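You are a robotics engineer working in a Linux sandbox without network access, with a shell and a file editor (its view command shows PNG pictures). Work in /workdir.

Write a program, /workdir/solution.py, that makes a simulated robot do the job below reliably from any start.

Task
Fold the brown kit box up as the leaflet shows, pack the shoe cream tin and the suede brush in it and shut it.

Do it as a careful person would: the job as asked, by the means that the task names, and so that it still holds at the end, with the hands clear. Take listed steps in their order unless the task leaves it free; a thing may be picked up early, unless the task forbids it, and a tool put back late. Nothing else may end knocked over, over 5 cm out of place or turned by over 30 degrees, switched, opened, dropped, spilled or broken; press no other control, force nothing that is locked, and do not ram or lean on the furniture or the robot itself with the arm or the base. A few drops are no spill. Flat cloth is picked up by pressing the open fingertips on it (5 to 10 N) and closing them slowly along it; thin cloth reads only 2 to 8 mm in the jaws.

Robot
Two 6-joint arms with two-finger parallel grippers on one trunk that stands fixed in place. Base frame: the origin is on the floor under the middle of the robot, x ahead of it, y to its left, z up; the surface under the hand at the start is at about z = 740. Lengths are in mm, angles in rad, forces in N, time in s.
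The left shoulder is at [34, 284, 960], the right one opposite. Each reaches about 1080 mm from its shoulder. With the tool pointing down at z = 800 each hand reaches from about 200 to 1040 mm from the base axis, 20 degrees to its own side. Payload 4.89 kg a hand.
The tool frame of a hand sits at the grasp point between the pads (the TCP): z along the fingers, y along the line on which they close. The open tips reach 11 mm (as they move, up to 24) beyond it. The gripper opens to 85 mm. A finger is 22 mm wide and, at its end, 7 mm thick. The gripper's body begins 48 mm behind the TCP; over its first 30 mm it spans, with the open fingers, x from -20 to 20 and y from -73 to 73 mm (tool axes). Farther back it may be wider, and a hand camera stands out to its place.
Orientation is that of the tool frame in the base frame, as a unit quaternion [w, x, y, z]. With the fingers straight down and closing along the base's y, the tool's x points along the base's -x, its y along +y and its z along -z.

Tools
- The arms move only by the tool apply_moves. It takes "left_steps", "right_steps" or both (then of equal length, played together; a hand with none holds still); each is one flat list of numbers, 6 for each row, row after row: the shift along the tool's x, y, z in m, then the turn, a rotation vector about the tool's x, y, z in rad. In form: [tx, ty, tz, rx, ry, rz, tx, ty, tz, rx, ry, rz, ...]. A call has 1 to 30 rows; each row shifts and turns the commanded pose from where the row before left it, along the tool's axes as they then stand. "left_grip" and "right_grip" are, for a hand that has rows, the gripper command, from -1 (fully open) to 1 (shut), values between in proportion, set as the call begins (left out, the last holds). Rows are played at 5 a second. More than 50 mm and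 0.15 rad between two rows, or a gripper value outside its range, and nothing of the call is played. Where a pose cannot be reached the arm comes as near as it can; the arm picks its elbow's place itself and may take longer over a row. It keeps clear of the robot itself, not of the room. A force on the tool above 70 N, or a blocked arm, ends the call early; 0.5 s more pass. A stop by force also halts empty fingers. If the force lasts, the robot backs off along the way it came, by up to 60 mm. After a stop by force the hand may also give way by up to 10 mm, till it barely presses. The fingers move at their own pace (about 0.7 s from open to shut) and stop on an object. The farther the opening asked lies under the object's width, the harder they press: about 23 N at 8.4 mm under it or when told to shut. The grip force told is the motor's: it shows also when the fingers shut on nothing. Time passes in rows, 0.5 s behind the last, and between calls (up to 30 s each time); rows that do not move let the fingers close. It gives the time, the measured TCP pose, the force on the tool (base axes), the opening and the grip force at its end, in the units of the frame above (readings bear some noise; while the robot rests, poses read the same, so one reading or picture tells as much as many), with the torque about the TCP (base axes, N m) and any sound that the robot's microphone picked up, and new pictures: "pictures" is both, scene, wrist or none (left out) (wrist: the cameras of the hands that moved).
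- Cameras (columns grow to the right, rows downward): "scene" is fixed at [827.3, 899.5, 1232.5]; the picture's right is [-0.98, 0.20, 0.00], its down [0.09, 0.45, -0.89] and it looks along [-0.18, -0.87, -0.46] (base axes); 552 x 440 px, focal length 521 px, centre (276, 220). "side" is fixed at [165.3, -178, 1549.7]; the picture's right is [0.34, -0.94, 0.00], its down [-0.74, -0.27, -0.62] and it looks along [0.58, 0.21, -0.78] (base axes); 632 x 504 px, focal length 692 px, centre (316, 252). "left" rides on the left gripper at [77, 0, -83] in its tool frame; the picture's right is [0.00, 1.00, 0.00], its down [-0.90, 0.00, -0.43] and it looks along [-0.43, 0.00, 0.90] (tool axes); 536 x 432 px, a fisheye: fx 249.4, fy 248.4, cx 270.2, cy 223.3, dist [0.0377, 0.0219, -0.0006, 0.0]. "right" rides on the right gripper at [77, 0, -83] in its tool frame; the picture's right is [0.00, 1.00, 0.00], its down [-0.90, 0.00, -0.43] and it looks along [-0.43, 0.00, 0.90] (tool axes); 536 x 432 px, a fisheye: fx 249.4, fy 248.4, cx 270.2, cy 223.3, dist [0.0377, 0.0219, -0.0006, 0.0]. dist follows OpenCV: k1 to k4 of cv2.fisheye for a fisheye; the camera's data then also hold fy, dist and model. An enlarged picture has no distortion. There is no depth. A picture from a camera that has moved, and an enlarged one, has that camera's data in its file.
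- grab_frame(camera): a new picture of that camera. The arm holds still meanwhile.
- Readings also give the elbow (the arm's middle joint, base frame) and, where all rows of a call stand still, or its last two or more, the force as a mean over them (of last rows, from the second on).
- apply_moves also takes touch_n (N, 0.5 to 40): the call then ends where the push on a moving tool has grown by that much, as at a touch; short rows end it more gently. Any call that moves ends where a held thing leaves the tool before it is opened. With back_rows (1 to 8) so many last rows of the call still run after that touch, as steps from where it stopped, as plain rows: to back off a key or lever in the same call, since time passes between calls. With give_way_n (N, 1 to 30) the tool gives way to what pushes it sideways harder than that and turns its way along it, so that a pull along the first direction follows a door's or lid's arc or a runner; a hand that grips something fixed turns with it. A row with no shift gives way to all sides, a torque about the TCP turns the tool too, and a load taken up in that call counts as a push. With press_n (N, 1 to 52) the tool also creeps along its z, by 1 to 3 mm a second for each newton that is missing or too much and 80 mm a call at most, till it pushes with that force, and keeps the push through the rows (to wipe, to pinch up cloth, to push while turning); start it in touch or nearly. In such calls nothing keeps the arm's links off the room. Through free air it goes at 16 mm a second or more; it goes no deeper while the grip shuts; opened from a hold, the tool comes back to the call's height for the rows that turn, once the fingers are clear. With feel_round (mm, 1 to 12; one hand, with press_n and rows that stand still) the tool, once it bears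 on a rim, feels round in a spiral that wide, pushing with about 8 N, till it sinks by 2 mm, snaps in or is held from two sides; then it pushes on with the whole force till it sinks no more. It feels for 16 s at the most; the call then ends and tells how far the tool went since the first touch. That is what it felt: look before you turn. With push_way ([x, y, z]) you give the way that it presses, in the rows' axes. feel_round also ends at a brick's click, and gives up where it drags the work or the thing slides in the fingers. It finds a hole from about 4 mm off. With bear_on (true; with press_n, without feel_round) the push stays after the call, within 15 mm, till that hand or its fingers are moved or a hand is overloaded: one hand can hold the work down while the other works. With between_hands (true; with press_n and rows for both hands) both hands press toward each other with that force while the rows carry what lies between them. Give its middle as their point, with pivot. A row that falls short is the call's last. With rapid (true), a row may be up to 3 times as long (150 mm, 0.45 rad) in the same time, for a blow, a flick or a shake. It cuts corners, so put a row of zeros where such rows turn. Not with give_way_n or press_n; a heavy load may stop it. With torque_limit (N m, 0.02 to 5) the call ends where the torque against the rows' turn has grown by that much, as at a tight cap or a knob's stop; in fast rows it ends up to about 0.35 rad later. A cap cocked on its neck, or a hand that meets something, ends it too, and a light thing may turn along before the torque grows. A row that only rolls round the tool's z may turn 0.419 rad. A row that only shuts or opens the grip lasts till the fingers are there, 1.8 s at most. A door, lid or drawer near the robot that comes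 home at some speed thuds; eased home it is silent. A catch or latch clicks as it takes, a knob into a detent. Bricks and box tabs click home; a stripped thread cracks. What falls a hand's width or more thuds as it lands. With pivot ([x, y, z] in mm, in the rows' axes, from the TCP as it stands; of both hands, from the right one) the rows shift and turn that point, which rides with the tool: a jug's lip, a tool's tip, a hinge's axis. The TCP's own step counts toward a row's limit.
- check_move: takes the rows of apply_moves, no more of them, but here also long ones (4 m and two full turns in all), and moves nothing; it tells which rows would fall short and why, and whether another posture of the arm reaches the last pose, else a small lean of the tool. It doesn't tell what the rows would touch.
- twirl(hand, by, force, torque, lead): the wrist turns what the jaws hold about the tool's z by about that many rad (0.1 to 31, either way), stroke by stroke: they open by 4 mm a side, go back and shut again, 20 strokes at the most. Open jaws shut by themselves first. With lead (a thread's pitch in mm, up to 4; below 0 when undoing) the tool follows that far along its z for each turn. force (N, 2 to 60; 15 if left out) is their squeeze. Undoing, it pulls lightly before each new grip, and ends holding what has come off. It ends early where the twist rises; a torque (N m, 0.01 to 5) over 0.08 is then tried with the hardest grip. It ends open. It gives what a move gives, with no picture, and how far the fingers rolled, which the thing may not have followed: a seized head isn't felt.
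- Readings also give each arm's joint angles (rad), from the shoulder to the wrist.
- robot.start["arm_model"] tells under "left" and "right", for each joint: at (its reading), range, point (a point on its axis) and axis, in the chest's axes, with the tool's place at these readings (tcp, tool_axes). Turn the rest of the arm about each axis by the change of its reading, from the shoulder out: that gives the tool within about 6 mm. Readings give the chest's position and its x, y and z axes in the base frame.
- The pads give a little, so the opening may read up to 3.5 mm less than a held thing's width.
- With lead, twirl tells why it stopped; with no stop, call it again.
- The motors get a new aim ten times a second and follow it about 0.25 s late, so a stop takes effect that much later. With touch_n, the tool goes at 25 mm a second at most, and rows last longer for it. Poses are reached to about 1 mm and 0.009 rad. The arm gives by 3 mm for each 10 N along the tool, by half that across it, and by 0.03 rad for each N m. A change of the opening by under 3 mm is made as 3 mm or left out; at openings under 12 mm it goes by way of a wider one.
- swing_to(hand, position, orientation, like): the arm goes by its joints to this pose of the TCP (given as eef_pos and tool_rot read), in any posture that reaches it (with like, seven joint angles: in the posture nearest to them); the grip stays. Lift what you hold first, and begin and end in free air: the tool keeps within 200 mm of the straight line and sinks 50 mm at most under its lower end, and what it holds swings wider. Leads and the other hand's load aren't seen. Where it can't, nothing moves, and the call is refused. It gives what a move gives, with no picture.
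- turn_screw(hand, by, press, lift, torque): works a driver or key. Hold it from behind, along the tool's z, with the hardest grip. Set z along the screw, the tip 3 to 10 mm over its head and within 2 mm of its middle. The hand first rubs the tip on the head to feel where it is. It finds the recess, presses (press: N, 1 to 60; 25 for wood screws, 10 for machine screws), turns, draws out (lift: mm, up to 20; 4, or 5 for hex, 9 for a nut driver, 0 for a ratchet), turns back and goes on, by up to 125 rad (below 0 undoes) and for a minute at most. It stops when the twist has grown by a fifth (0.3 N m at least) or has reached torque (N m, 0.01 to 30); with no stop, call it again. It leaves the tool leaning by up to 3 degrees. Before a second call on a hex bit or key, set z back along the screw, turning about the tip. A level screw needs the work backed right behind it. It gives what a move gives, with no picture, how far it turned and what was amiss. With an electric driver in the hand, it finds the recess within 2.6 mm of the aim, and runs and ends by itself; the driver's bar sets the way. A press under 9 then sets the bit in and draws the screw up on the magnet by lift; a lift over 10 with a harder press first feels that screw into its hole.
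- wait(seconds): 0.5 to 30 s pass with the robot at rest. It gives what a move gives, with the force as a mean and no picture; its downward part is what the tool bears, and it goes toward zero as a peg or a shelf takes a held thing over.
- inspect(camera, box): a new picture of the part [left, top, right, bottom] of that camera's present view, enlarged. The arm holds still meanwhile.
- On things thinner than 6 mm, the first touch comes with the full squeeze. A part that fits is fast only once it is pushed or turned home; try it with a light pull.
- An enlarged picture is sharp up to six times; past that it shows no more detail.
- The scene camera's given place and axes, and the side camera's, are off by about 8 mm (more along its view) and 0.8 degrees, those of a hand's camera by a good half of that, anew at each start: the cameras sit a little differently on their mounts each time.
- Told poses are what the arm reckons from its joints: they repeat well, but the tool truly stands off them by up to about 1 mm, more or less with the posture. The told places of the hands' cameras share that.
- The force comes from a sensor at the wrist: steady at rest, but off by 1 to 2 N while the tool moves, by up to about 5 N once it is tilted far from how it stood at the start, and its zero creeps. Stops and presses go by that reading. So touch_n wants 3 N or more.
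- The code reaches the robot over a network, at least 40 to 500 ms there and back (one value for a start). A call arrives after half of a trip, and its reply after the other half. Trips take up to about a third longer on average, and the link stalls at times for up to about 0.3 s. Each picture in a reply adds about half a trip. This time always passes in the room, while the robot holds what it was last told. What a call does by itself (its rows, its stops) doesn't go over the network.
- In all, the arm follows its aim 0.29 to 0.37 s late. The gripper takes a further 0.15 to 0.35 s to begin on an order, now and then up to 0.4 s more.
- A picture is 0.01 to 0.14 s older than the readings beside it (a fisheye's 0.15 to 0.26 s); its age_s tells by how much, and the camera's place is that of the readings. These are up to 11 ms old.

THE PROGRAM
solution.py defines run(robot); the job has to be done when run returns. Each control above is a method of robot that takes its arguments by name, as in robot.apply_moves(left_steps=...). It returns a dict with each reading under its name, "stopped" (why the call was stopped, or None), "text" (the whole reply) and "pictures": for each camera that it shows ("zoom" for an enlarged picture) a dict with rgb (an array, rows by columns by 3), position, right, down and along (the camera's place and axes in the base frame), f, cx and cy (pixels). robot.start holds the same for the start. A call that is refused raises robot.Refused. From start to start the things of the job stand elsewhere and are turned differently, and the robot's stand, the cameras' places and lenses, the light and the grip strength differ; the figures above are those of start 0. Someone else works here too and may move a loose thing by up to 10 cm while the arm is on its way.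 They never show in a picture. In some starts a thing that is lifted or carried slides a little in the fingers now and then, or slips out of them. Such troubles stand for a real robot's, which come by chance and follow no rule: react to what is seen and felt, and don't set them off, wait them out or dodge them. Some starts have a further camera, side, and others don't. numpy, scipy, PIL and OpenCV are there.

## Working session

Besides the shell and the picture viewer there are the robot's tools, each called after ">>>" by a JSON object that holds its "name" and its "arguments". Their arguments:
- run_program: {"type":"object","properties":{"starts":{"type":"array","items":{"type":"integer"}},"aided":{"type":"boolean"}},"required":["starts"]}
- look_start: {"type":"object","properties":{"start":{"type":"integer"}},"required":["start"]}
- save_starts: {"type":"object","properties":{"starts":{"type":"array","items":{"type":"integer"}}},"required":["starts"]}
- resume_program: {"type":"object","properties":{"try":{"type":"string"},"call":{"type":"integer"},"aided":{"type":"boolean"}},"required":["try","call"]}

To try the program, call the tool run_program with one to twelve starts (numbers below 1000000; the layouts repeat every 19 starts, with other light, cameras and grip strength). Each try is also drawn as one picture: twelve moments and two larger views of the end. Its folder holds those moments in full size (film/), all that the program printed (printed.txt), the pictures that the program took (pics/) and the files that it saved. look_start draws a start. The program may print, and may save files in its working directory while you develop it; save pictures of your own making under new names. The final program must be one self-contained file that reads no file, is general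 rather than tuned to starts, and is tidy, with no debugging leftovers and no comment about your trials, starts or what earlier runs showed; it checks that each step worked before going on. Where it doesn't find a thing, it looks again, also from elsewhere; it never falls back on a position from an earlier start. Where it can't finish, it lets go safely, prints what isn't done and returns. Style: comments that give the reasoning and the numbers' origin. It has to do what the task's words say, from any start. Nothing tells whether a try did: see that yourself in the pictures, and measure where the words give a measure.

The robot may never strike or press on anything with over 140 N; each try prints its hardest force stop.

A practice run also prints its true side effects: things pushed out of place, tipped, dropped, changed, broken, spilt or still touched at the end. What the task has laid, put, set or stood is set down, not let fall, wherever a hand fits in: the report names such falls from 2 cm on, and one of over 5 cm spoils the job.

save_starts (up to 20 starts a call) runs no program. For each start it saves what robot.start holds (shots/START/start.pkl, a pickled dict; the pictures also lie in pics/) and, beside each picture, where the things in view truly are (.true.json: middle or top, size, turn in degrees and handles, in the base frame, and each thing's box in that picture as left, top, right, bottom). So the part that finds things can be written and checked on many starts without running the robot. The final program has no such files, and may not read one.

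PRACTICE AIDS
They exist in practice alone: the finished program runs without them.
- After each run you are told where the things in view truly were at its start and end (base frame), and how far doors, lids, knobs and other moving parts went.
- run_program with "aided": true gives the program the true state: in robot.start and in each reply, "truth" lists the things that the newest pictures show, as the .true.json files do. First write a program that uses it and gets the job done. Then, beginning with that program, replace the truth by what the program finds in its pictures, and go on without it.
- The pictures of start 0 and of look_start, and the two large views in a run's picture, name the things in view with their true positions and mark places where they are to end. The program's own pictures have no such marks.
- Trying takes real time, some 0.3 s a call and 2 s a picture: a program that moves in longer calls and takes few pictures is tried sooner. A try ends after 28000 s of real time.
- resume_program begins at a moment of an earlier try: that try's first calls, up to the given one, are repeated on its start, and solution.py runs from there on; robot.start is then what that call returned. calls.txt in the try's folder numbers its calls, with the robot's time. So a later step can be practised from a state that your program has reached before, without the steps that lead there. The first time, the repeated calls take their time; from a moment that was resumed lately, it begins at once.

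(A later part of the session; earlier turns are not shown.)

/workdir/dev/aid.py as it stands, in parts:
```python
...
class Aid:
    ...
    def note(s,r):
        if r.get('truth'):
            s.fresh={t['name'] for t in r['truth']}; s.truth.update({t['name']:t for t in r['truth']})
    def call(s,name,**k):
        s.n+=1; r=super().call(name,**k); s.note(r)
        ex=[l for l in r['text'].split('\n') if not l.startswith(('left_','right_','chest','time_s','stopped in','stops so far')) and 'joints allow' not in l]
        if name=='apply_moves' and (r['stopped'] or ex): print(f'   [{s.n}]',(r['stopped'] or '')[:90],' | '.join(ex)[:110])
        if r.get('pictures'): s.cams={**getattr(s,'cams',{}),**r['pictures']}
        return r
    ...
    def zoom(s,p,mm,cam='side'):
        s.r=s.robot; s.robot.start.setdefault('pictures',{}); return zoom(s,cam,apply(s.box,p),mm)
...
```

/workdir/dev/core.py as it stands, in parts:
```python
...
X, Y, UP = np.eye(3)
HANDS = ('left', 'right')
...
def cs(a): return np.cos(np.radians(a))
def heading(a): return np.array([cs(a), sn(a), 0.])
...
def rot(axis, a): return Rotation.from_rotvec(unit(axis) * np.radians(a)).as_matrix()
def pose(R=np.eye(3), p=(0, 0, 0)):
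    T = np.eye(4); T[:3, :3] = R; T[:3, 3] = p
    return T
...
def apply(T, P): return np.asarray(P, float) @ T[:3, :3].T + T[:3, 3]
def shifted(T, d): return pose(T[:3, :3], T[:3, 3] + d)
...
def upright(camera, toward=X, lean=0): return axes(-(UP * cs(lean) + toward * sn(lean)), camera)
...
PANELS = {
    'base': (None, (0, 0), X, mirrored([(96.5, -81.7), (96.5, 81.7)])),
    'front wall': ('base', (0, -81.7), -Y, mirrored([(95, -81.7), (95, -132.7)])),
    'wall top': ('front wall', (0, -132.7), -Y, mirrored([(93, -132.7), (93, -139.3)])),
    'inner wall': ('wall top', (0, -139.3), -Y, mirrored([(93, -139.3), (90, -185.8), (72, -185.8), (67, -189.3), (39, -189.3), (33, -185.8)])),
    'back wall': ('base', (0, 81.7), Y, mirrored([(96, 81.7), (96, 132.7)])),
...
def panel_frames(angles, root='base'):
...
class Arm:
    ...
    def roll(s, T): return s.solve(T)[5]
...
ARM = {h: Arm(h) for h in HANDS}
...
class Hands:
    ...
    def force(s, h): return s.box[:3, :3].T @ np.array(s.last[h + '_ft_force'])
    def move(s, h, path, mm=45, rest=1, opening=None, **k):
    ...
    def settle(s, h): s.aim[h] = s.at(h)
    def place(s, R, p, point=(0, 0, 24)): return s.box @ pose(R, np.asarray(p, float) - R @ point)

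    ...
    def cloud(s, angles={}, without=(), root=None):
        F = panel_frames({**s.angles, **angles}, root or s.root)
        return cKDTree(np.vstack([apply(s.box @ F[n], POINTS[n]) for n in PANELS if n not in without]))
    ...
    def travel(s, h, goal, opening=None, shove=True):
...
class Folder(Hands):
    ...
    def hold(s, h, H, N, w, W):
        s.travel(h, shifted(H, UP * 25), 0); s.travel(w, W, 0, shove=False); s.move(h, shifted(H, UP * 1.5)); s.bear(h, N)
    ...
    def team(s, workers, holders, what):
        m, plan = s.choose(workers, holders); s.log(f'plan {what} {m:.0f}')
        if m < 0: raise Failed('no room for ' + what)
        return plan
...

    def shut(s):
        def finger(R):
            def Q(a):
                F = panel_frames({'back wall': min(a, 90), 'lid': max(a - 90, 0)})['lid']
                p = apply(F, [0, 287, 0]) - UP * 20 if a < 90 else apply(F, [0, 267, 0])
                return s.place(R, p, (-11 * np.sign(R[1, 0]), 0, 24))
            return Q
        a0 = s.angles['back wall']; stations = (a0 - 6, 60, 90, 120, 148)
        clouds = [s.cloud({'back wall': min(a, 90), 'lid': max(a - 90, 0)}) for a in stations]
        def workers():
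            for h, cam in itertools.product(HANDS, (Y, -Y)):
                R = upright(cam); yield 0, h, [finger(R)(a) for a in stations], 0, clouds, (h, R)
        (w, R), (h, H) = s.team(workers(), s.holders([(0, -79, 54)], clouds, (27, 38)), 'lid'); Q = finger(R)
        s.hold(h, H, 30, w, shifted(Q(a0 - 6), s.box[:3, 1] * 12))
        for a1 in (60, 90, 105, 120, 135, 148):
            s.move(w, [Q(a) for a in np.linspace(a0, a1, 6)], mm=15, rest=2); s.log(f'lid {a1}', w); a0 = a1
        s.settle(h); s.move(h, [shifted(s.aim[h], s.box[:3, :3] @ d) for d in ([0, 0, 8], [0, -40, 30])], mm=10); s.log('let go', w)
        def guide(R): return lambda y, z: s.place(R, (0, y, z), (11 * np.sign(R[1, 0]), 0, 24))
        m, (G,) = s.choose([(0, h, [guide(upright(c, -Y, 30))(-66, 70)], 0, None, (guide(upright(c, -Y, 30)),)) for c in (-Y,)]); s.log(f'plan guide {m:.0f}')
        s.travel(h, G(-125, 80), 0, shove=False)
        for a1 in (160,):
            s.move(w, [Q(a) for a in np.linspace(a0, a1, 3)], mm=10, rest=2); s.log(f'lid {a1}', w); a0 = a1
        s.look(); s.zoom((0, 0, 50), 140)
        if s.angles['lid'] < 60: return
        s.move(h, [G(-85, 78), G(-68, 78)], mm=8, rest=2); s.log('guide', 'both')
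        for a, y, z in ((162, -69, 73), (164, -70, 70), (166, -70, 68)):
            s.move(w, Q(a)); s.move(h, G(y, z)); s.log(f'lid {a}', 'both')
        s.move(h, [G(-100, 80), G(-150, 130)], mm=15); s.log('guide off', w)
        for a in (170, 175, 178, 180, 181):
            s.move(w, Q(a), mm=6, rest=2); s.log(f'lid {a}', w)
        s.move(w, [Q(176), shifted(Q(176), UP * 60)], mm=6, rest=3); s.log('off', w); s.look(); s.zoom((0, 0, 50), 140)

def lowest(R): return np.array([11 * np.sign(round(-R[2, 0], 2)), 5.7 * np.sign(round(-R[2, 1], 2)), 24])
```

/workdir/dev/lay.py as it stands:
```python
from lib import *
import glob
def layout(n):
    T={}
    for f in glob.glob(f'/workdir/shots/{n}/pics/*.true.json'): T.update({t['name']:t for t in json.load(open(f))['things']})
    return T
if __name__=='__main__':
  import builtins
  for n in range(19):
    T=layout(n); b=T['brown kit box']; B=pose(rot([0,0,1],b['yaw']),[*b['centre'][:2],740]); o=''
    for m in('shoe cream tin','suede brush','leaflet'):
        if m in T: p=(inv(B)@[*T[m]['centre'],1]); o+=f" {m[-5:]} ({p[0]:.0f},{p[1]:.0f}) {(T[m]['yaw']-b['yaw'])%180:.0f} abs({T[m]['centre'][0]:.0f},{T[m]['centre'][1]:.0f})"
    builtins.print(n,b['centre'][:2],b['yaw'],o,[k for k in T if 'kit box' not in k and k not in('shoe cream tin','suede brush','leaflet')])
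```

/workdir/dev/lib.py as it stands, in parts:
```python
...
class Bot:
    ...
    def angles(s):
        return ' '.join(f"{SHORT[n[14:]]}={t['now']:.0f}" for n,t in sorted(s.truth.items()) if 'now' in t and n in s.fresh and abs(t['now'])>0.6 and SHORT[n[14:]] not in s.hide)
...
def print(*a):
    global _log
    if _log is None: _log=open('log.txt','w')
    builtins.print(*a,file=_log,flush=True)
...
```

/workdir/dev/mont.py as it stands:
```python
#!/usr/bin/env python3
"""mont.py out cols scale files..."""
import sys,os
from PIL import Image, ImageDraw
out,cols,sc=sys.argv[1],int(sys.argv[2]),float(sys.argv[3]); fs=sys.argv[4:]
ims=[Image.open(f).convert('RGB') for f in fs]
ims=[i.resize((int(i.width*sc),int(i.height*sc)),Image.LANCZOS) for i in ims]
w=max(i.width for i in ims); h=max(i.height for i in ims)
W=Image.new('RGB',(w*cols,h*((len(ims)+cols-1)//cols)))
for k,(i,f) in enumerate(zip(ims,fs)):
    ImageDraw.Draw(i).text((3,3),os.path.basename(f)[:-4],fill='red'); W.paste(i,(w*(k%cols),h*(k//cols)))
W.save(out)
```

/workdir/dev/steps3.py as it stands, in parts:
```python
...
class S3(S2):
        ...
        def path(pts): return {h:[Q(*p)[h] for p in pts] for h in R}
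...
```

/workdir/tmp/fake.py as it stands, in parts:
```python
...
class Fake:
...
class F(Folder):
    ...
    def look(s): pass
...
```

>>> {"name": "resume_program", "arguments": {"try": "028_start6", "call": 181, "aided": true}}

```text
start 6: the program ran to its end; ended at 563 s after 34 calls; force stops 0; side effects: kit box lid is still touched; picture: runs/030_start6/film.png
truly, at the start (base frame, mm): brown kit box middle [620.0, 88.0, 741.0], turned -55.0 degrees; shoe cream tin middle [395.0, -33.0, 750.0], turned -147.0 degrees; brown kit box inside top [622.0, 89.0, 743.0], turned -55.0 degrees; suede brush middle [420.0, -164.0, 752.0], turned -61.0 degrees; brown kit box left lid wing middle [730.0, 302.0, 741.0], turned to 0.0 degrees (shut 90.0, open 0.0); brown kit box left back ear middle [638.0, 250.0, 741.0], turned to 0.0 degrees (shut 90.0, open 0.0); brown kit box lid middle [792.0, 209.0, 741.0], turned to 0.0 degrees (shut 90.0, open 0.0); brown kit box lid flap middle [872.0, 265.0, 741.0], turned to 0.0 degrees (shut 90.0, open 0.0); brown kit box back wall middle [708.0, 150.0, 741.0], turned to -0.0 degrees (shut 90.0, open 0.0); brown kit box left side middle [550.0, 188.0, 741.0], turned to 0.0 degrees (shut 90.0, open 0.0); brown kit box right front ear middle [603.0, -73.0, 741.0], turned to -0.0 degrees (shut 90.0, open 0.0); brown kit box right lid wing middle [859.0, 119.0, 741.0], turned to 0.0 degrees (shut 90.0, open 0.0); leaflet middle [843.0, -138.0, 873.0], turned -138.0 degrees; brown kit box right back ear middle [778.0, 50.0, 741.0], turned to 0.0 degrees (shut 90.0, open 0.0); brown kit box inner wall middle [486.0, -6.0, 741.0], turned to -0.0 degrees (shut 90.0, open 0.0); brown kit box wall top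 middle [509.0, 10.0, 741.0], turned to -0.0 degrees (shut 90.0, open 0.0)
truly, at the end (base frame, mm): brown kit box middle [559.0, 53.0, 741.0], turned -52.0 degrees; shoe cream tin middle [395.0, -33.0, 750.0], turned -147.0 degrees; brown kit box inside top [560.0, 54.0, 743.0], turned -52.0 degrees; suede brush middle [420.0, -164.0, 752.0], turned -61.0 degrees; brown kit box lid flap middle [505.0, 11.0, 865.0], turned to 33.3 degrees (shut 90.0, open 0.0); brown kit box lid middle [574.0, 65.0, 829.0], turned to 67.0 degrees (shut 90.0, open 0.0); brown kit box wall top middle [496.0, 5.0, 793.0], turned to 85.1 degrees (shut 90.0, open 0.0); brown kit box left lid wing middle [508.0, 131.0, 814.0], turned to 88.4 degrees (shut 90.0, open 0.0); brown kit box right lid wing middle [621.0, -16.0, 814.0], turned to 87.2 degrees (shut 90.0, open 0.0); brown kit box inner wall middle [500.0, 7.0, 768.0], turned to 94.1 degrees (shut 90.0, open 0.0); brown kit box front wall middle [494.0, 3.0, 767.0], turned to 89.5 degrees (shut 90.0, open 0.0); brown kit box left side middle [500.0, 129.0, 767.0], turned to 90.3 degrees (shut 90.0, open 0.0); brown kit box right side middle [618.0, -24.0, 767.0], turned to 89.1 degrees (shut 90.0, open 0.0); brown kit box back wall middle [625.0, 104.0, 767.0], turned to 84.0 degrees (shut 90.0, open 0.0); brown kit box left back ear middle [579.0, 154.0, 767.0], turned to 90.0 degrees (shut 90.0, open 0.0); brown kit box right back ear middle [663.0, 47.0, 767.0], turned to 89.2 degrees (shut 90.0, open 0.0)
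truly, parts that move: brown kit box left lid wing turns from 90 (shut) to 0 (open) degrees: 0 at the start, 0 to 88.5 on the way, 88.4 at the end; brown kit box left back ear turns from 90 (shut) to 0 (open) degrees: 0 at the start, 0 to 91.1 on the way, 90 at the end; brown kit box lid turns from 90 (shut) to 0 (open) degrees: 0 at the start, -0.9 to 88.3 on the way, 67 at the end; brown kit box lid flap turns from 90 (shut) to 0 (open) degrees: 0 at the start, 0 to 121.5 on the way, 33.3 at the end; brown kit box back wall turns from 90 (shut) to 0 (open) degrees: -0 at the start, -0 to 90.5 on the way, 84 at the end; brown kit box left side turns from 90 (shut) to 0 (open) degrees: 0 at the start, 0 to 90.5 on the way, 90.3 at the end; brown kit box right front ear turns from 90 (shut) to 0 (open) degrees: -0 at the start, -0 to 89.6 on the way, 89.6 at the end; brown kit box right lid wing turns from 90 (shut) to 0 (open) degrees: 0 at the start, 0 to 87.8 on the way, 87.2 at the end
```

```bash
cd /workdir; cat runs/030_start6/log.txt | cut -c1-200;  python3 dev/mont.py tmp/a.png 2 0.7 $(ls runs/030_start6/pics/*zoom.png | tail -2)
```

```text
[184] free  BW=28 LBE=91 LW=88 LID=-1 FLAP=87 RBE=85 RW=86 d (0.0,0.0,0.0) t 0
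[184] plan lid 16  BW=28 LBE=91 LW=88 LID=-1 FLAP=87 RBE=85 RW=86 d (0.0,0.0,0.0) t 0
[188] bear  R(-3.0,-77.4,55.2) F(-2.6,1.1,28.4) BW=28 LBE=91 LW=88 LID=-1 FLAP=87 RBE=85 RW=86 d (-0.1,-0.5,0.1) t 1
[189] lid 60  L(-0.6,196.2,158.6) F(0.4,1.1,0.1) BW=57 LBE=91 LW=88 LID=2 FLAP=87 RBE=87 RW=86 d (0.0,-1.2,0.1) t 1
[190] lid 90  L(-0.7,93.1,186.3) F(0.7,0.9,0.3) BW=84 LBE=91 LW=88 LID=6 FLAP=87 RBE=89 RW=86 d (0.2,-1.6,-0.1) t 2
[191] lid 105  L(-0.6,59.0,182.4) F(1.1,2.1,1.3) BW=90 LBE=91 LW=88 LID=12 FLAP=87 RBE=90 RW=86 d (0.2,-1.7,-0.1) t 2
[192] lid 120  L(-0.6,26.6,168.5) F(-0.0,1.9,0.9) BW=90 LBE=91 LW=88 LID=28 FLAP=87 RBE=90 RW=86 d (0.4,-1.5,-0.1) t 2
[193] lid 135  L(-0.6,-1.3,147.5) F(0.2,1.4,1.0) BW=90 LBE=91 LW=88 LID=44 FLAP=87 RBE=90 RW=86 d (0.3,-1.6,-0.1) t 2
[194] lid 148  L(-0.4,-20.9,123.4) F(0.7,2.0,1.6) BW=90 LBE=91 LW=88 LID=58 FLAP=88 RBE=90 RW=87 d (0.4,-1.3,-0.1) t 2
[195] let go  L(-0.1,-20.5,123.2) F(0.2,1.4,1.8) BW=90 LBE=91 LW=88 LID=52 FLAP=88 RBE=90 RW=87 d (0.3,-24.1,0.2) t 0
[195] plan guide 22  BW=90 LBE=91 LW=88 LID=52 FLAP=88 RBE=90 RW=87 d (0.3,-24.1,0.2) t 0
[197] lid 160  L(-0.2,-32.4,98.7) F(0.9,1.1,1.7) BW=90 LBE=91 LW=88 LID=65 FLAP=88 RBE=90 RW=87 d (0.4,-27.0,0.1) t 0
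[200] guide  L(-0.7,-5.3,98.8) F(0.6,0.9,1.8) R(-0.3,-77.9,72.5) F(0.6,-2.2,-1.7) BW=90 LBE=91 LW=88 LID=65 FLAP=102 RW=87 d (-0.1,-0.4,0.1) t 0
[202] lid 162  L(-1.2,-29.3,95.0) F(-0.2,23.0,2.4) R(-0.5,-82.9,70.3) F(1.1,-24.1,-1.2) BW=90 LBE=91 LW=88 LID=69 FLAP=119 RW=87 d (-0.5,-14.8,0.4) t 0
[204] lid 164  L(-0.7,-31.1,91.3) F(-1.3,22.6,5.3) R(-0.2,-84.1,66.7) F(1.6,-23.7,-1.2) BW=90 LBE=91 LW=88 LID=70 FLAP=119 RW=87 d (-0.0,-14.6,0.6) t 0
[206] lid 166  L(-0.2,-31.9,88.0) F(-0.2,22.8,7.1) R(-0.3,-84.5,63.8) F(1.4,-24.8,-1.5) BW=90 LBE=91 LW=88 LID=72 FLAP=119 RW=87 d (0.1,-14.5,0.5) t 0
[207] guide off  L(-0.4,-37.0,86.5) F(0.8,2.3,5.8) BW=90 LBE=91 LW=88 LID=74 FLAP=85 RW=87 d (-0.1,-16.2,0.5) t 0
[208] lid 170  L(-0.2,-36.3,85.3) F(-4.0,7.4,23.6) BW=89 LBE=91 LW=88 LID=75 FLAP=83 RW=87 d (0.1,-16.5,0.4) t 0
[209] lid 175  L(-0.8,-40.8,64.5) F(0.2,-0.5,3.6) BW=90 LBE=91 LW=88 LID=84 FLAP=49 RW=88 d (0.1,-16.7,0.3) t 0
[210] lid 178  L(-0.5,-41.4,60.2) F(-1.6,-0.0,9.2) BW=90 LBE=91 LW=88 LID=86 FLAP=31 RW=88 d (0.1,-16.6,0.3) t 0
[211] lid 180  L(-0.6,-41.2,56.7) F(-2.0,0.7,13.4) BW=90 LBE=91 LW=88 LID=88 FLAP=6 RW=88 d (0.1,-16.7,0.3) t 0
[212] lid 181  L(-0.6,-41.2,56.4) F(-3.0,0.3,17.5) BW=90 LBE=91 LW=88 LID=88 FLAP=5 RW=88 d (0.2,-16.8,0.2) t 0
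[213] off  L(-0.9,-40.4,121.8) F(0.4,0.4,0.4) BW=84 LBE=90 LW=88 LID=67 FLAP=33 RW=87 d (0.2,-16.4,0.4) t 0
```

View /workdir/tmp/a.png

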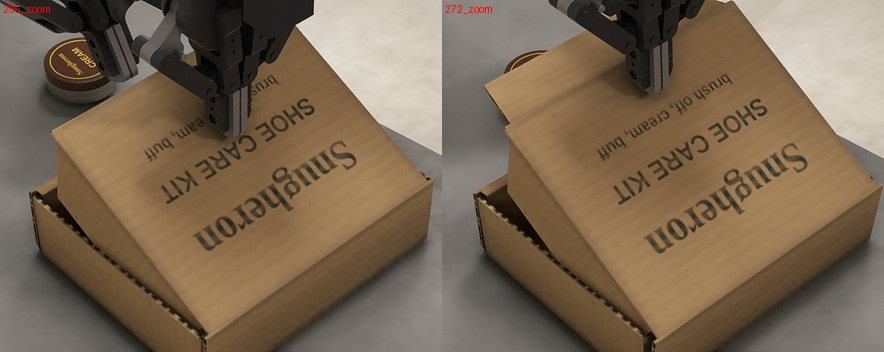

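```bash
cd /workdir; python3 - <<'E'
s=open('dev/core.py').read()
a=s.index("    def shut(s"); b=s.index("def lowest(R)")
s=s[:a]+'''    def shut(s):
        def bent(a): return {'back wall': min(a, 90), 'lid': max(a - 90, 0)}
        def finger(R):
            def Q(a):
                F = panel_frames(bent(a))['lid']
                p = apply(F, [0, 287, 0]) - UP * 20 if a < 90 else apply(F, [0, 267 - 0.25 * (a - 90), 0])
                return s.place(R, p, (-11 * np.sign(R[1, 0]), 0, 24))
            return Q
        def guide(R): return lambda y, z: s.place(R, (0, y, z), (11 * np.sign(R[1, 0]), 0, 24))
        a0 = s.angles['back wall']; stations = (a0 - 6, 60, 90, 120, 156, 166)
        clouds = [s.cloud(bent(a)) for a in stations[:4]]
        def workers():
            for h, cam in itertools.product(HANDS, (Y, -Y)):
                R = upright(cam); yield 0, h, [finger(R)(a) for a in stations], 0, None, (h, R)
        def holders():
            for h, cam, lean in itertools.product(HANDS, (Y, -Y), (20, 26)):
                G = guide(upright(cam, -Y, lean)); yield lean * .3, h, [G(-75, 57), G(-66, 78)], 0, None, (h, G, lean)
        (w, R), (h, G, lean) = s.team(workers(), holders(), 'lid'); Q = finger(R)
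        s.hold(h, G(-75, 53.5 + 8 * np.tan(np.radians(lean))), 25, w, shifted(Q(a0 - 6), s.box[:3, 1] * 12))
        for a1 in (90, 120, 145, 156):
            s.move(w, [Q(a) for a in np.linspace(a0, a1, 8)], mm=15, rest=2); s.log(f'lid {a1}', w); a0 = a1
        s.settle(h); s.move(h, [G(-77, 62), G(-82, 80), G(-70, 86), G(-64, 86)], mm=8); s.log('guide', 'both')
        for a, y, z in ((160, -66, 80), (163, -67, 74), (167, -68, 68)):
            s.move(w, Q(a), rest=0); s.move(h, G(y, z)); s.log(f'lid {a}', 'both')
        s.move(h, [G(-85, 72), G(-150, 110)], mm=15); s.log('guide off', w)
        for a in (171, 175, 178, 180, 181.5):
            s.move(w, Q(a), mm=6, rest=2); s.log(f'lid {a}', w)
            if s.force(w)[2] > 10 and a < 176: break
        s.move(w, [Q(176), shifted(Q(176), UP * 90)], mm=6, rest=3); s.log('off', w); s.look(); s.zoom((0, 0, 50), 140)

'''+s[b:]
open('dev/core.py','w').write(s)
E
```

```text
(no output)
```

>>> {"name": "resume_program", "arguments": {"try": "028_start6", "call": 181, "aided": true}}

```text
start 6: the program crashed; ended at 486 s after 3 calls; force stops 0; side effects: none; picture: runs/031_start6/film.png
truly, at the start (base frame, mm): brown kit box middle [620.0, 88.0, 741.0], turned -55.0 degrees; shoe cream tin middle [395.0, -33.0, 750.0], turned -147.0 degrees; brown kit box inside top [622.0, 89.0, 743.0], turned -55.0 degrees; suede brush middle [420.0, -164.0, 752.0], turned -61.0 degrees; brown kit box left lid wing middle [730.0, 302.0, 741.0], turned to 0.0 degrees (shut 90.0, open 0.0); brown kit box left back ear middle [638.0, 250.0, 741.0], turned to 0.0 degrees (shut 90.0, open 0.0); brown kit box lid middle [792.0, 209.0, 741.0], turned to 0.0 degrees (shut 90.0, open 0.0); brown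 kit box lid flap middle [872.0, 265.0, 741.0], turned to 0.0 degrees (shut 90.0, open 0.0); brown kit box back wall middle [708.0, 150.0, 741.0], turned to -0.0 degrees (shut 90.0, open 0.0); brown kit box left side middle [550.0, 188.0, 741.0], turned to 0.0 degrees (shut 90.0, open 0.0); brown kit box right front ear middle [603.0, -73.0, 741.0], turned to -0.0 degrees (shut 90.0, open 0.0); brown kit box right lid wing middle [859.0, 119.0, 741.0], turned to 0.0 degrees (shut 90.0, open 0.0); leaflet middle [843.0, -138.0, 873.0], turned -138.0 degrees; brown kit box right back ear middle [778.0, 50.0, 741.0], turned to 0.0 degrees (shut 90.0, open 0.0); brown kit box inner wall middle [486.0, -6.0, 741.0], turned to -0.0 degrees (shut 90.0, open 0.0); brown kit box wall top middle [509.0, 10.0, 741.0], turned to -0.0 degrees (shut 90.0, open 0.0)
truly, at the end (base frame, mm): brown kit box middle [593.0, 80.0, 741.0], turned -53.0 degrees; shoe cream tin middle [395.0, -33.0, 750.0], turned -147.0 degrees; brown kit box inside top [594.0, 81.0, 743.0], turned -53.0 degrees; suede brush middle [420.0, -164.0, 752.0], turned -61.0 degrees; brown kit box left lid wing middle [687.0, 267.0, 820.0], turned to 88.4 degrees (shut 90.0, open 0.0); brown kit box lid flap middle [795.0, 233.0, 856.0], turned to 87.2 degrees (shut 90.0, open 0.0); brown kit box lid middle [748.0, 197.0, 801.0], turned to -0.7 degrees (shut 90.0, open 0.0); brown kit box right lid wing middle [799.0, 119.0, 820.0], turned to 85.7 degrees (shut 90.0, open 0.0); brown kit box left back ear middle [614.0, 180.0, 767.0], turned to 91.1 degrees (shut 90.0, open 0.0); brown kit box back wall middle [676.0, 143.0, 754.0], turned to 28.2 degrees (shut 90.0, open 0.0); brown kit box right back ear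 middle [699.0, 74.0, 768.0], turned to 84.6 degrees (shut 90.0, open 0.0); brown kit box left side middle [535.0, 156.0, 767.0], turned to 90.5 degrees (shut 90.0, open 0.0); brown kit box right side middle [652.0, 2.0, 767.0], turned to 88.9 degrees (shut 90.0, open 0.0); brown kit box wall top middle [530.0, 32.0, 793.0], turned to 84.9 degrees (shut 90.0, open 0.0); brown kit box inner wall middle [533.0, 34.0, 768.0], turned to 94.2 degrees (shut 90.0, open 0.0); brown kit box front wall middle [528.0, 30.0, 767.0], turned to 89.5 degrees (shut 90.0, open 0.0)
truly, parts that move: brown kit box left lid wing turns from 90 (shut) to 0 (open) degrees: 0 at the start, 0 to 88.4 on the way, 88.4 at the end; brown kit box left back ear turns from 90 (shut) to 0 (open) degrees: 0 at the start, 0 to 91.1 on the way, 91.1 at the end; brown kit box lid turns from 90 (shut) to 0 (open) degrees: 0 at the start, -0.9 to 0 on the way, -0.7 at the end; brown kit box lid flap turns from 90 (shut) to 0 (open) degrees: 0 at the start, 0 to 87.2 on the way, 87.2 at the end; brown kit box back wall turns from 90 (shut) to 0 (open) degrees: -0 at the start, -0 to 28.2 on the way, 28.2 at the end; brown kit box left side turns from 90 (shut) to 0 (open) degrees: 0 at the start, 0 to 90.5 on the way, 90.5 at the end; brown kit box right front ear turns from 90 (shut) to 0 (open) degrees: -0 at the start, -0 to -0 on the way, -0 at the end; brown kit box right lid wing turns from 90 (shut) to 0 (open) degrees: 0 at the start, 0 to 85.7 on the way, 85.7 at the end
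Traceback (most recent call last):
  File "solution.py", line 7, in run
    s.shut()
    ~~~~~~^^
  File "/workdir/dev/core.py", line 298, in shut
    (w, R), (h, G, lean) = s.team(workers(), holders(), 'lid'); Q = finger(R)
                           ~~~~~~^^^^^^^^^^^^^^^^^^^^^^^^^^^^^
  File "/workdir/dev/core.py", line 218, in team
    if m < 0: raise Failed('no room for ' + what)
              ^^^^^^^^^^^^^^^^^^^^^^^^^^^^^^^^^^^
core.Failed: no room for lid
```

```bash
cd /workdir; cat runs/031_start6/log.txt | cut -c1-200;  python3 dev/mont.py tmp/a.png 1 0.7 $(ls runs/031_start6/pics/*zoom.png | tail -1)
```

```text
[184] free  BW=28 LBE=91 LW=88 LID=-1 FLAP=87 RBE=85 RW=86 d (0.0,0.0,0.0) t 0
[184] plan lid -15  BW=28 LBE=91 LW=88 LID=-1 FLAP=87 RBE=85 RW=86 d (0.0,0.0,0.0) t 0ls: cannot access 'runs/031_start6/pics/*zoom.png': No such file or directory
Traceback (most recent call last):
  File "/workdir/dev/mont.py", line 8, in <module>
    w=max(i.width for i in ims); h=max(i.height for i in ims)
ValueError: max() iterable argument is empty
```

View /workdir/tmp/a.png

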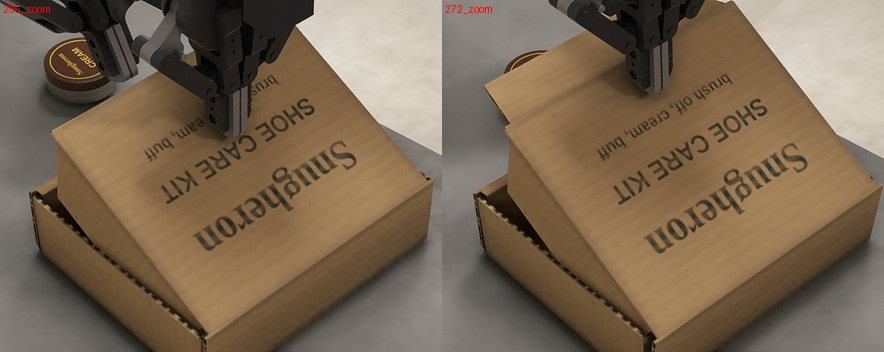

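```bash
cd /workdir; python3 - <<'E'
s=open('dev/core.py').read()
s=s.replace('''                return s.place(R, p, (-11 * np.sign(R[1, 0]), 0, 24))
            return Q
        def guide''','''                return s.place(R, p + Y * 11)
            return Q
        def guide''')
s=s.replace('''            for h, cam in itertools.product(HANDS, (Y, -Y)):
                R = upright(cam); yield 0, h, [finger(R)(a) for a in stations], 0, None, (h, R)''','''            for h, cam, lean in itertools.product(HANDS, range(0, 360, 30), (0, 12)):
                R = upright(heading(cam), Y, lean); yield lean * .2 + 4 * abs(cs(cam)), h, [finger(R)(a) for a in stations], 0, None, (h, R)''')
s=s.replace("(Y, -Y), (20, 26))","(Y, -Y), (20, 26, 32))")
open('dev/core.py','w').write(s)
E
cat > tmp/f2.py <<'E'
from fake import *
s=F(Fake()); s.box=pose(rot(UP,-53),[593,80,740]); s.angles={n:90 for n in PANELS}; s.angles.update({'back wall':28,'lid':0}); s.zoom=lambda *a:0
o=s.team
def team(*a):
    p=o(*a); print(p[0][0],p[0][1].round(2),p[1][2]); return p
s.team=team
s.shut()
E
cd tmp; python3 f2.py
```

```text
plan lid 22 1.4
left [[ 0.   1.  -0. ]
 [ 1.  -0.  -0.2]
 [-0.2  0.  -1. ]] 32
```

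>>> {"name": "resume_program", "arguments": {"try": "028_start6", "call": 181, "aided": true}}

```text
start 6: the program ran to its end; ended at 550 s after 27 calls; force stops 0; side effects: none; picture: runs/032_start6/film.png
truly, at the start (base frame, mm): brown kit box middle [620.0, 88.0, 741.0], turned -55.0 degrees; shoe cream tin middle [395.0, -33.0, 750.0], turned -147.0 degrees; brown kit box inside top [622.0, 89.0, 743.0], turned -55.0 degrees; suede brush middle [420.0, -164.0, 752.0], turned -61.0 degrees; brown kit box left lid wing middle [730.0, 302.0, 741.0], turned to 0.0 degrees (shut 90.0, open 0.0); brown kit box left back ear middle [638.0, 250.0, 741.0], turned to 0.0 degrees (shut 90.0, open 0.0); brown kit box lid middle [792.0, 209.0, 741.0], turned to 0.0 degrees (shut 90.0, open 0.0); brown kit box lid flap middle [872.0, 265.0, 741.0], turned to 0.0 degrees (shut 90.0, open 0.0); brown kit box back wall middle [708.0, 150.0, 741.0], turned to -0.0 degrees (shut 90.0, open 0.0); brown kit box left side middle [550.0, 188.0, 741.0], turned to 0.0 degrees (shut 90.0, open 0.0); brown kit box right front ear middle [603.0, -73.0, 741.0], turned to -0.0 degrees (shut 90.0, open 0.0); brown kit box right lid wing middle [859.0, 119.0, 741.0], turned to 0.0 degrees (shut 90.0, open 0.0); leaflet middle [843.0, -138.0, 873.0], turned -138.0 degrees; brown kit box right back ear middle [778.0, 50.0, 741.0], turned to 0.0 degrees (shut 90.0, open 0.0); brown kit box inner wall middle [486.0, -6.0, 741.0], turned to -0.0 degrees (shut 90.0, open 0.0); brown kit box wall top middle [509.0, 10.0, 741.0], turned to -0.0 degrees (shut 90.0, open 0.0)
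truly, at the end (base frame, mm): brown kit box middle [597.0, 82.0, 741.0], turned -53.0 degrees; shoe cream tin middle [395.0, -33.0, 750.0], turned -147.0 degrees; brown kit box inside top [598.0, 83.0, 743.0], turned -53.0 degrees; suede brush middle [420.0, -164.0, 752.0], turned -61.0 degrees; brown kit box wall top middle [534.0, 35.0, 793.0], turned to 84.8 degrees (shut 90.0, open 0.0); brown kit box lid middle [602.0, 87.0, 795.0], turned to 90.8 degrees (shut 90.0, open 0.0); brown kit box front wall middle [531.0, 33.0, 767.0], turned to 89.5 degrees (shut 90.0, open 0.0); brown kit box lid flap middle [541.0, 40.0, 776.0], turned to 88.6 degrees (shut 90.0, open 0.0); brown kit box inner wall middle [537.0, 37.0, 768.0], turned to 94.4 degrees (shut 90.0, open 0.0); brown kit box right lid wing middle [655.0, 10.0, 775.0], turned to 87.9 degrees (shut 90.0, open 0.0); brown kit box left lid wing middle [543.0, 158.0, 775.0], turned to 88.4 degrees (shut 90.0, open 0.0); brown kit box right side middle [655.0, 5.0, 767.0], turned to 89.5 degrees (shut 90.0, open 0.0); brown kit box left side middle [538.0, 159.0, 767.0], turned to 90.4 degrees (shut 90.0, open 0.0); brown kit box back wall middle [662.0, 132.0, 767.0], turned to 87.4 degrees (shut 90.0, open 0.0); brown kit box right back ear middle [700.0, 75.0, 767.0], turned to 89.4 degrees (shut 90.0, open 0.0); brown kit box left back ear middle [618.0, 184.0, 767.0], turned to 89.5 degrees (shut 90.0, open 0.0)
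truly, parts that move: brown kit box left lid wing turns from 90 (shut) to 0 (open) degrees: 0 at the start, 0 to 88.5 on the way, 88.4 at the end; brown kit box left back ear turns from 90 (shut) to 0 (open) degrees: 0 at the start, 0 to 91.1 on the way, 89.5 at the end; brown kit box lid turns from 90 (shut) to 0 (open) degrees: 0 at the start, -0.9 to 92.3 on the way, 90.8 at the end; brown kit box lid flap turns from 90 (shut) to 0 (open) degrees: 0 at the start, 0 to 107.9 on the way, 88.6 at the end; brown kit box back wall turns from 90 (shut) to 0 (open) degrees: -0 at the start, -0 to 90.5 on the way, 87.4 at the end; brown kit box left side turns from 90 (shut) to 0 (open) degrees: 0 at the start, 0 to 90.5 on the way, 90.4 at the end; brown kit box right front ear turns from 90 (shut) to 0 (open) degrees: -0 at the start, -0 to -0 on the way, -0 at the end; brown kit box right lid wing turns from 90 (shut) to 0 (open) degrees: 0 at the start, 0 to 88 on the way, 87.9 at the end
```

```bash
cd /workdir; cat runs/032_start6/log.txt | cut -c1-200;  python3 dev/mont.py tmp/a.png 1 0.7 $(ls runs/032_start6/pics/*zoom.png | tail -1)
```

```text
[184] free  BW=28 LBE=91 LW=88 FLAP=87 RBE=85 RW=86 d (0.0,0.0,-0.0) t 0
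[184] plan lid 22  BW=28 LBE=91 LW=88 FLAP=87 RBE=85 RW=86 d (0.0,0.0,-0.0) t 0
[188] bear  R(0.5,-86.9,48.7) F(-1.3,-3.9,23.1) BW=28 LBE=91 LW=88 FLAP=87 RBE=85 RW=86 d (0.0,0.0,-0.0) t 0
[189] lid 90  L(-0.6,94.3,188.1) F(0.4,0.3,1.4) BW=85 LBE=91 LW=88 LID=7 FLAP=87 RBE=89 RW=86 d (-0.2,0.3,-0.1) t 0
[190] lid 120  L(-0.0,30.2,163.4) F(-0.1,0.6,2.2) BW=90 LBE=91 LW=88 LID=29 FLAP=87 RBE=90 RW=86 d (-0.0,0.3,0.1) t 0
[191] lid 145  L(0.4,-5.2,123.3) F(0.8,0.8,2.7) BW=90 LBE=91 LW=88 LID=53 FLAP=87 RBE=90 RW=87 d (-0.3,0.4,-0.1) t 0
[192] lid 156  L(0.1,-14.3,102.6) F(0.9,0.5,2.5) BW=90 LBE=91 LW=88 LID=64 FLAP=87 RBE=90 RW=87 d (-0.2,0.5,-0.0) t 0
[193] guide  L(0.2,-13.2,103.2) F(-0.2,1.2,5.0) R(-0.6,-73.7,67.0) F(0.5,-2.3,-1.6) BW=90 LBE=91 LW=88 LID=64 FLAP=104 RBE=90 RW=87 d (-0.3,0.5,-0.1) t 0
[195] lid 160  L(0.2,-16.4,94.2) F(-0.1,-0.1,2.1) R(-0.8,-75.2,61.6) F(0.7,-1.5,-0.7) BW=90 LBE=91 LW=88 LID=68 FLAP=106 RBE=90 RW=87 d (-0.1,1.4,-0.0) t 0
[197] lid 163  L(0.1,-17.6,88.4) F(-0.2,-0.2,1.8) R(-0.6,-77.1,55.4) F(0.6,-0.9,-1.2) BW=90 LBE=91 LW=88 LID=72 FLAP=103 RBE=90 RW=87 d (-0.2,2.1,-0.0) t 0
[199] lid 167  L(-0.2,-19.1,80.0) F(-0.4,0.5,1.7) R(-0.6,-77.1,53.7) F(-1.3,-2.3,5.5) BW=90 LBE=91 LW=88 LID=76 FLAP=101 RBE=90 RW=88 d (-0.3,3.1,0.2) t 0
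[200] guide off  L(-0.1,-19.0,80.0) F(-0.6,0.5,2.2) BW=90 LBE=91 LW=88 LID=76 FLAP=97 RBE=90 RW=88 d (-0.3,3.1,0.2) t 0
[201] lid 171  L(0.3,-19.4,72.5) F(0.4,-0.5,2.8) BW=90 LBE=91 LW=88 LID=80 FLAP=96 RBE=90 RW=88 d (-0.4,3.0,0.1) t 0
[202] lid 175  L(0.4,-19.3,64.1) F(0.3,-1.0,3.1) BW=90 LBE=91 LW=88 LID=85 FLAP=94 RBE=90 RW=88 d (-0.3,3.1,0.1) t 0
[203] lid 178  L(-0.1,-19.5,58.4) F(0.4,-1.2,3.3) BW=90 LBE=91 LW=88 LID=89 FLAP=91 RBE=90 RW=88 d (-0.2,3.1,0.2) t 0
[204] lid 180  L(0.2,-19.5,54.9) F(0.3,-0.7,3.5) BW=90 LBE=91 LW=88 LID=91 FLAP=90 RBE=90 RW=88 d (-0.1,3.2,0.3) t 0
[205] lid 181.5  L(0.6,-18.2,52.2) F(-0.7,-1.0,4.8) BW=90 LBE=91 LW=88 LID=92 FLAP=88 RBE=90 RW=88 d (0.1,4.5,0.1) t 0
[206] off  L(0.5,-19.1,151.8) F(0.4,-0.4,1.5) BW=87 LBE=90 LW=88 LID=91 FLAP=89 RBE=89 RW=88 d (0.1,4.6,0.1) t 0
```

View /workdir/tmp/a.png

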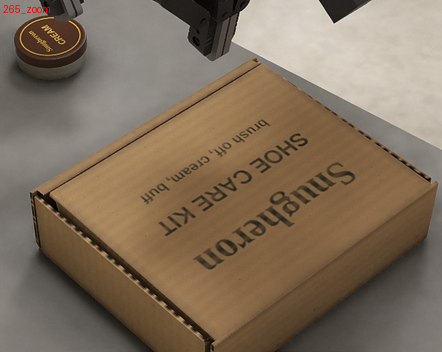

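```bash
cd /workdir
cat > solution.py <<'E'
import sys,pickle; sys.path.insert(0,'/workdir/dev')
from aid import *
class J(Aid,Folder): pass
def run(robot):
    s=J(robot); s.truth={}; s.fresh=set(); s.note(robot.start); s.box=pose(p=[0,0,-5000]); views=[]
    def at(h,p,roll):
        T=pose(upright(X),[*p,1070]); return T@pose(rot(UP,roll-ARM[h].roll(T)))
    for h in HANDS:
        A=s.at(h); s.move(h,shifted(A,UP*max(1070-A[2,3],0)))
    s.travel('right',at('right',(380,-420),0),85)
    for h in HANDS:
        k=ARM[h].side
        for p,roll in(((480,180*k),0),((600,-60*k),-90),((620,160*k),90),((650,20*k),165*k)):
            s.travel(h,at(h,p,roll),85); r=s.call('grab_frame',camera=h); views.append((h,s.at(h),r['pictures'][h]))
        s.travel(h,at(h,(380,420*k),0),85)
    s.call('grab_frame',camera='scene')
    pickle.dump((views,s.truth),open('views.pkl','wb'))
E
```

```text
(no output)
```

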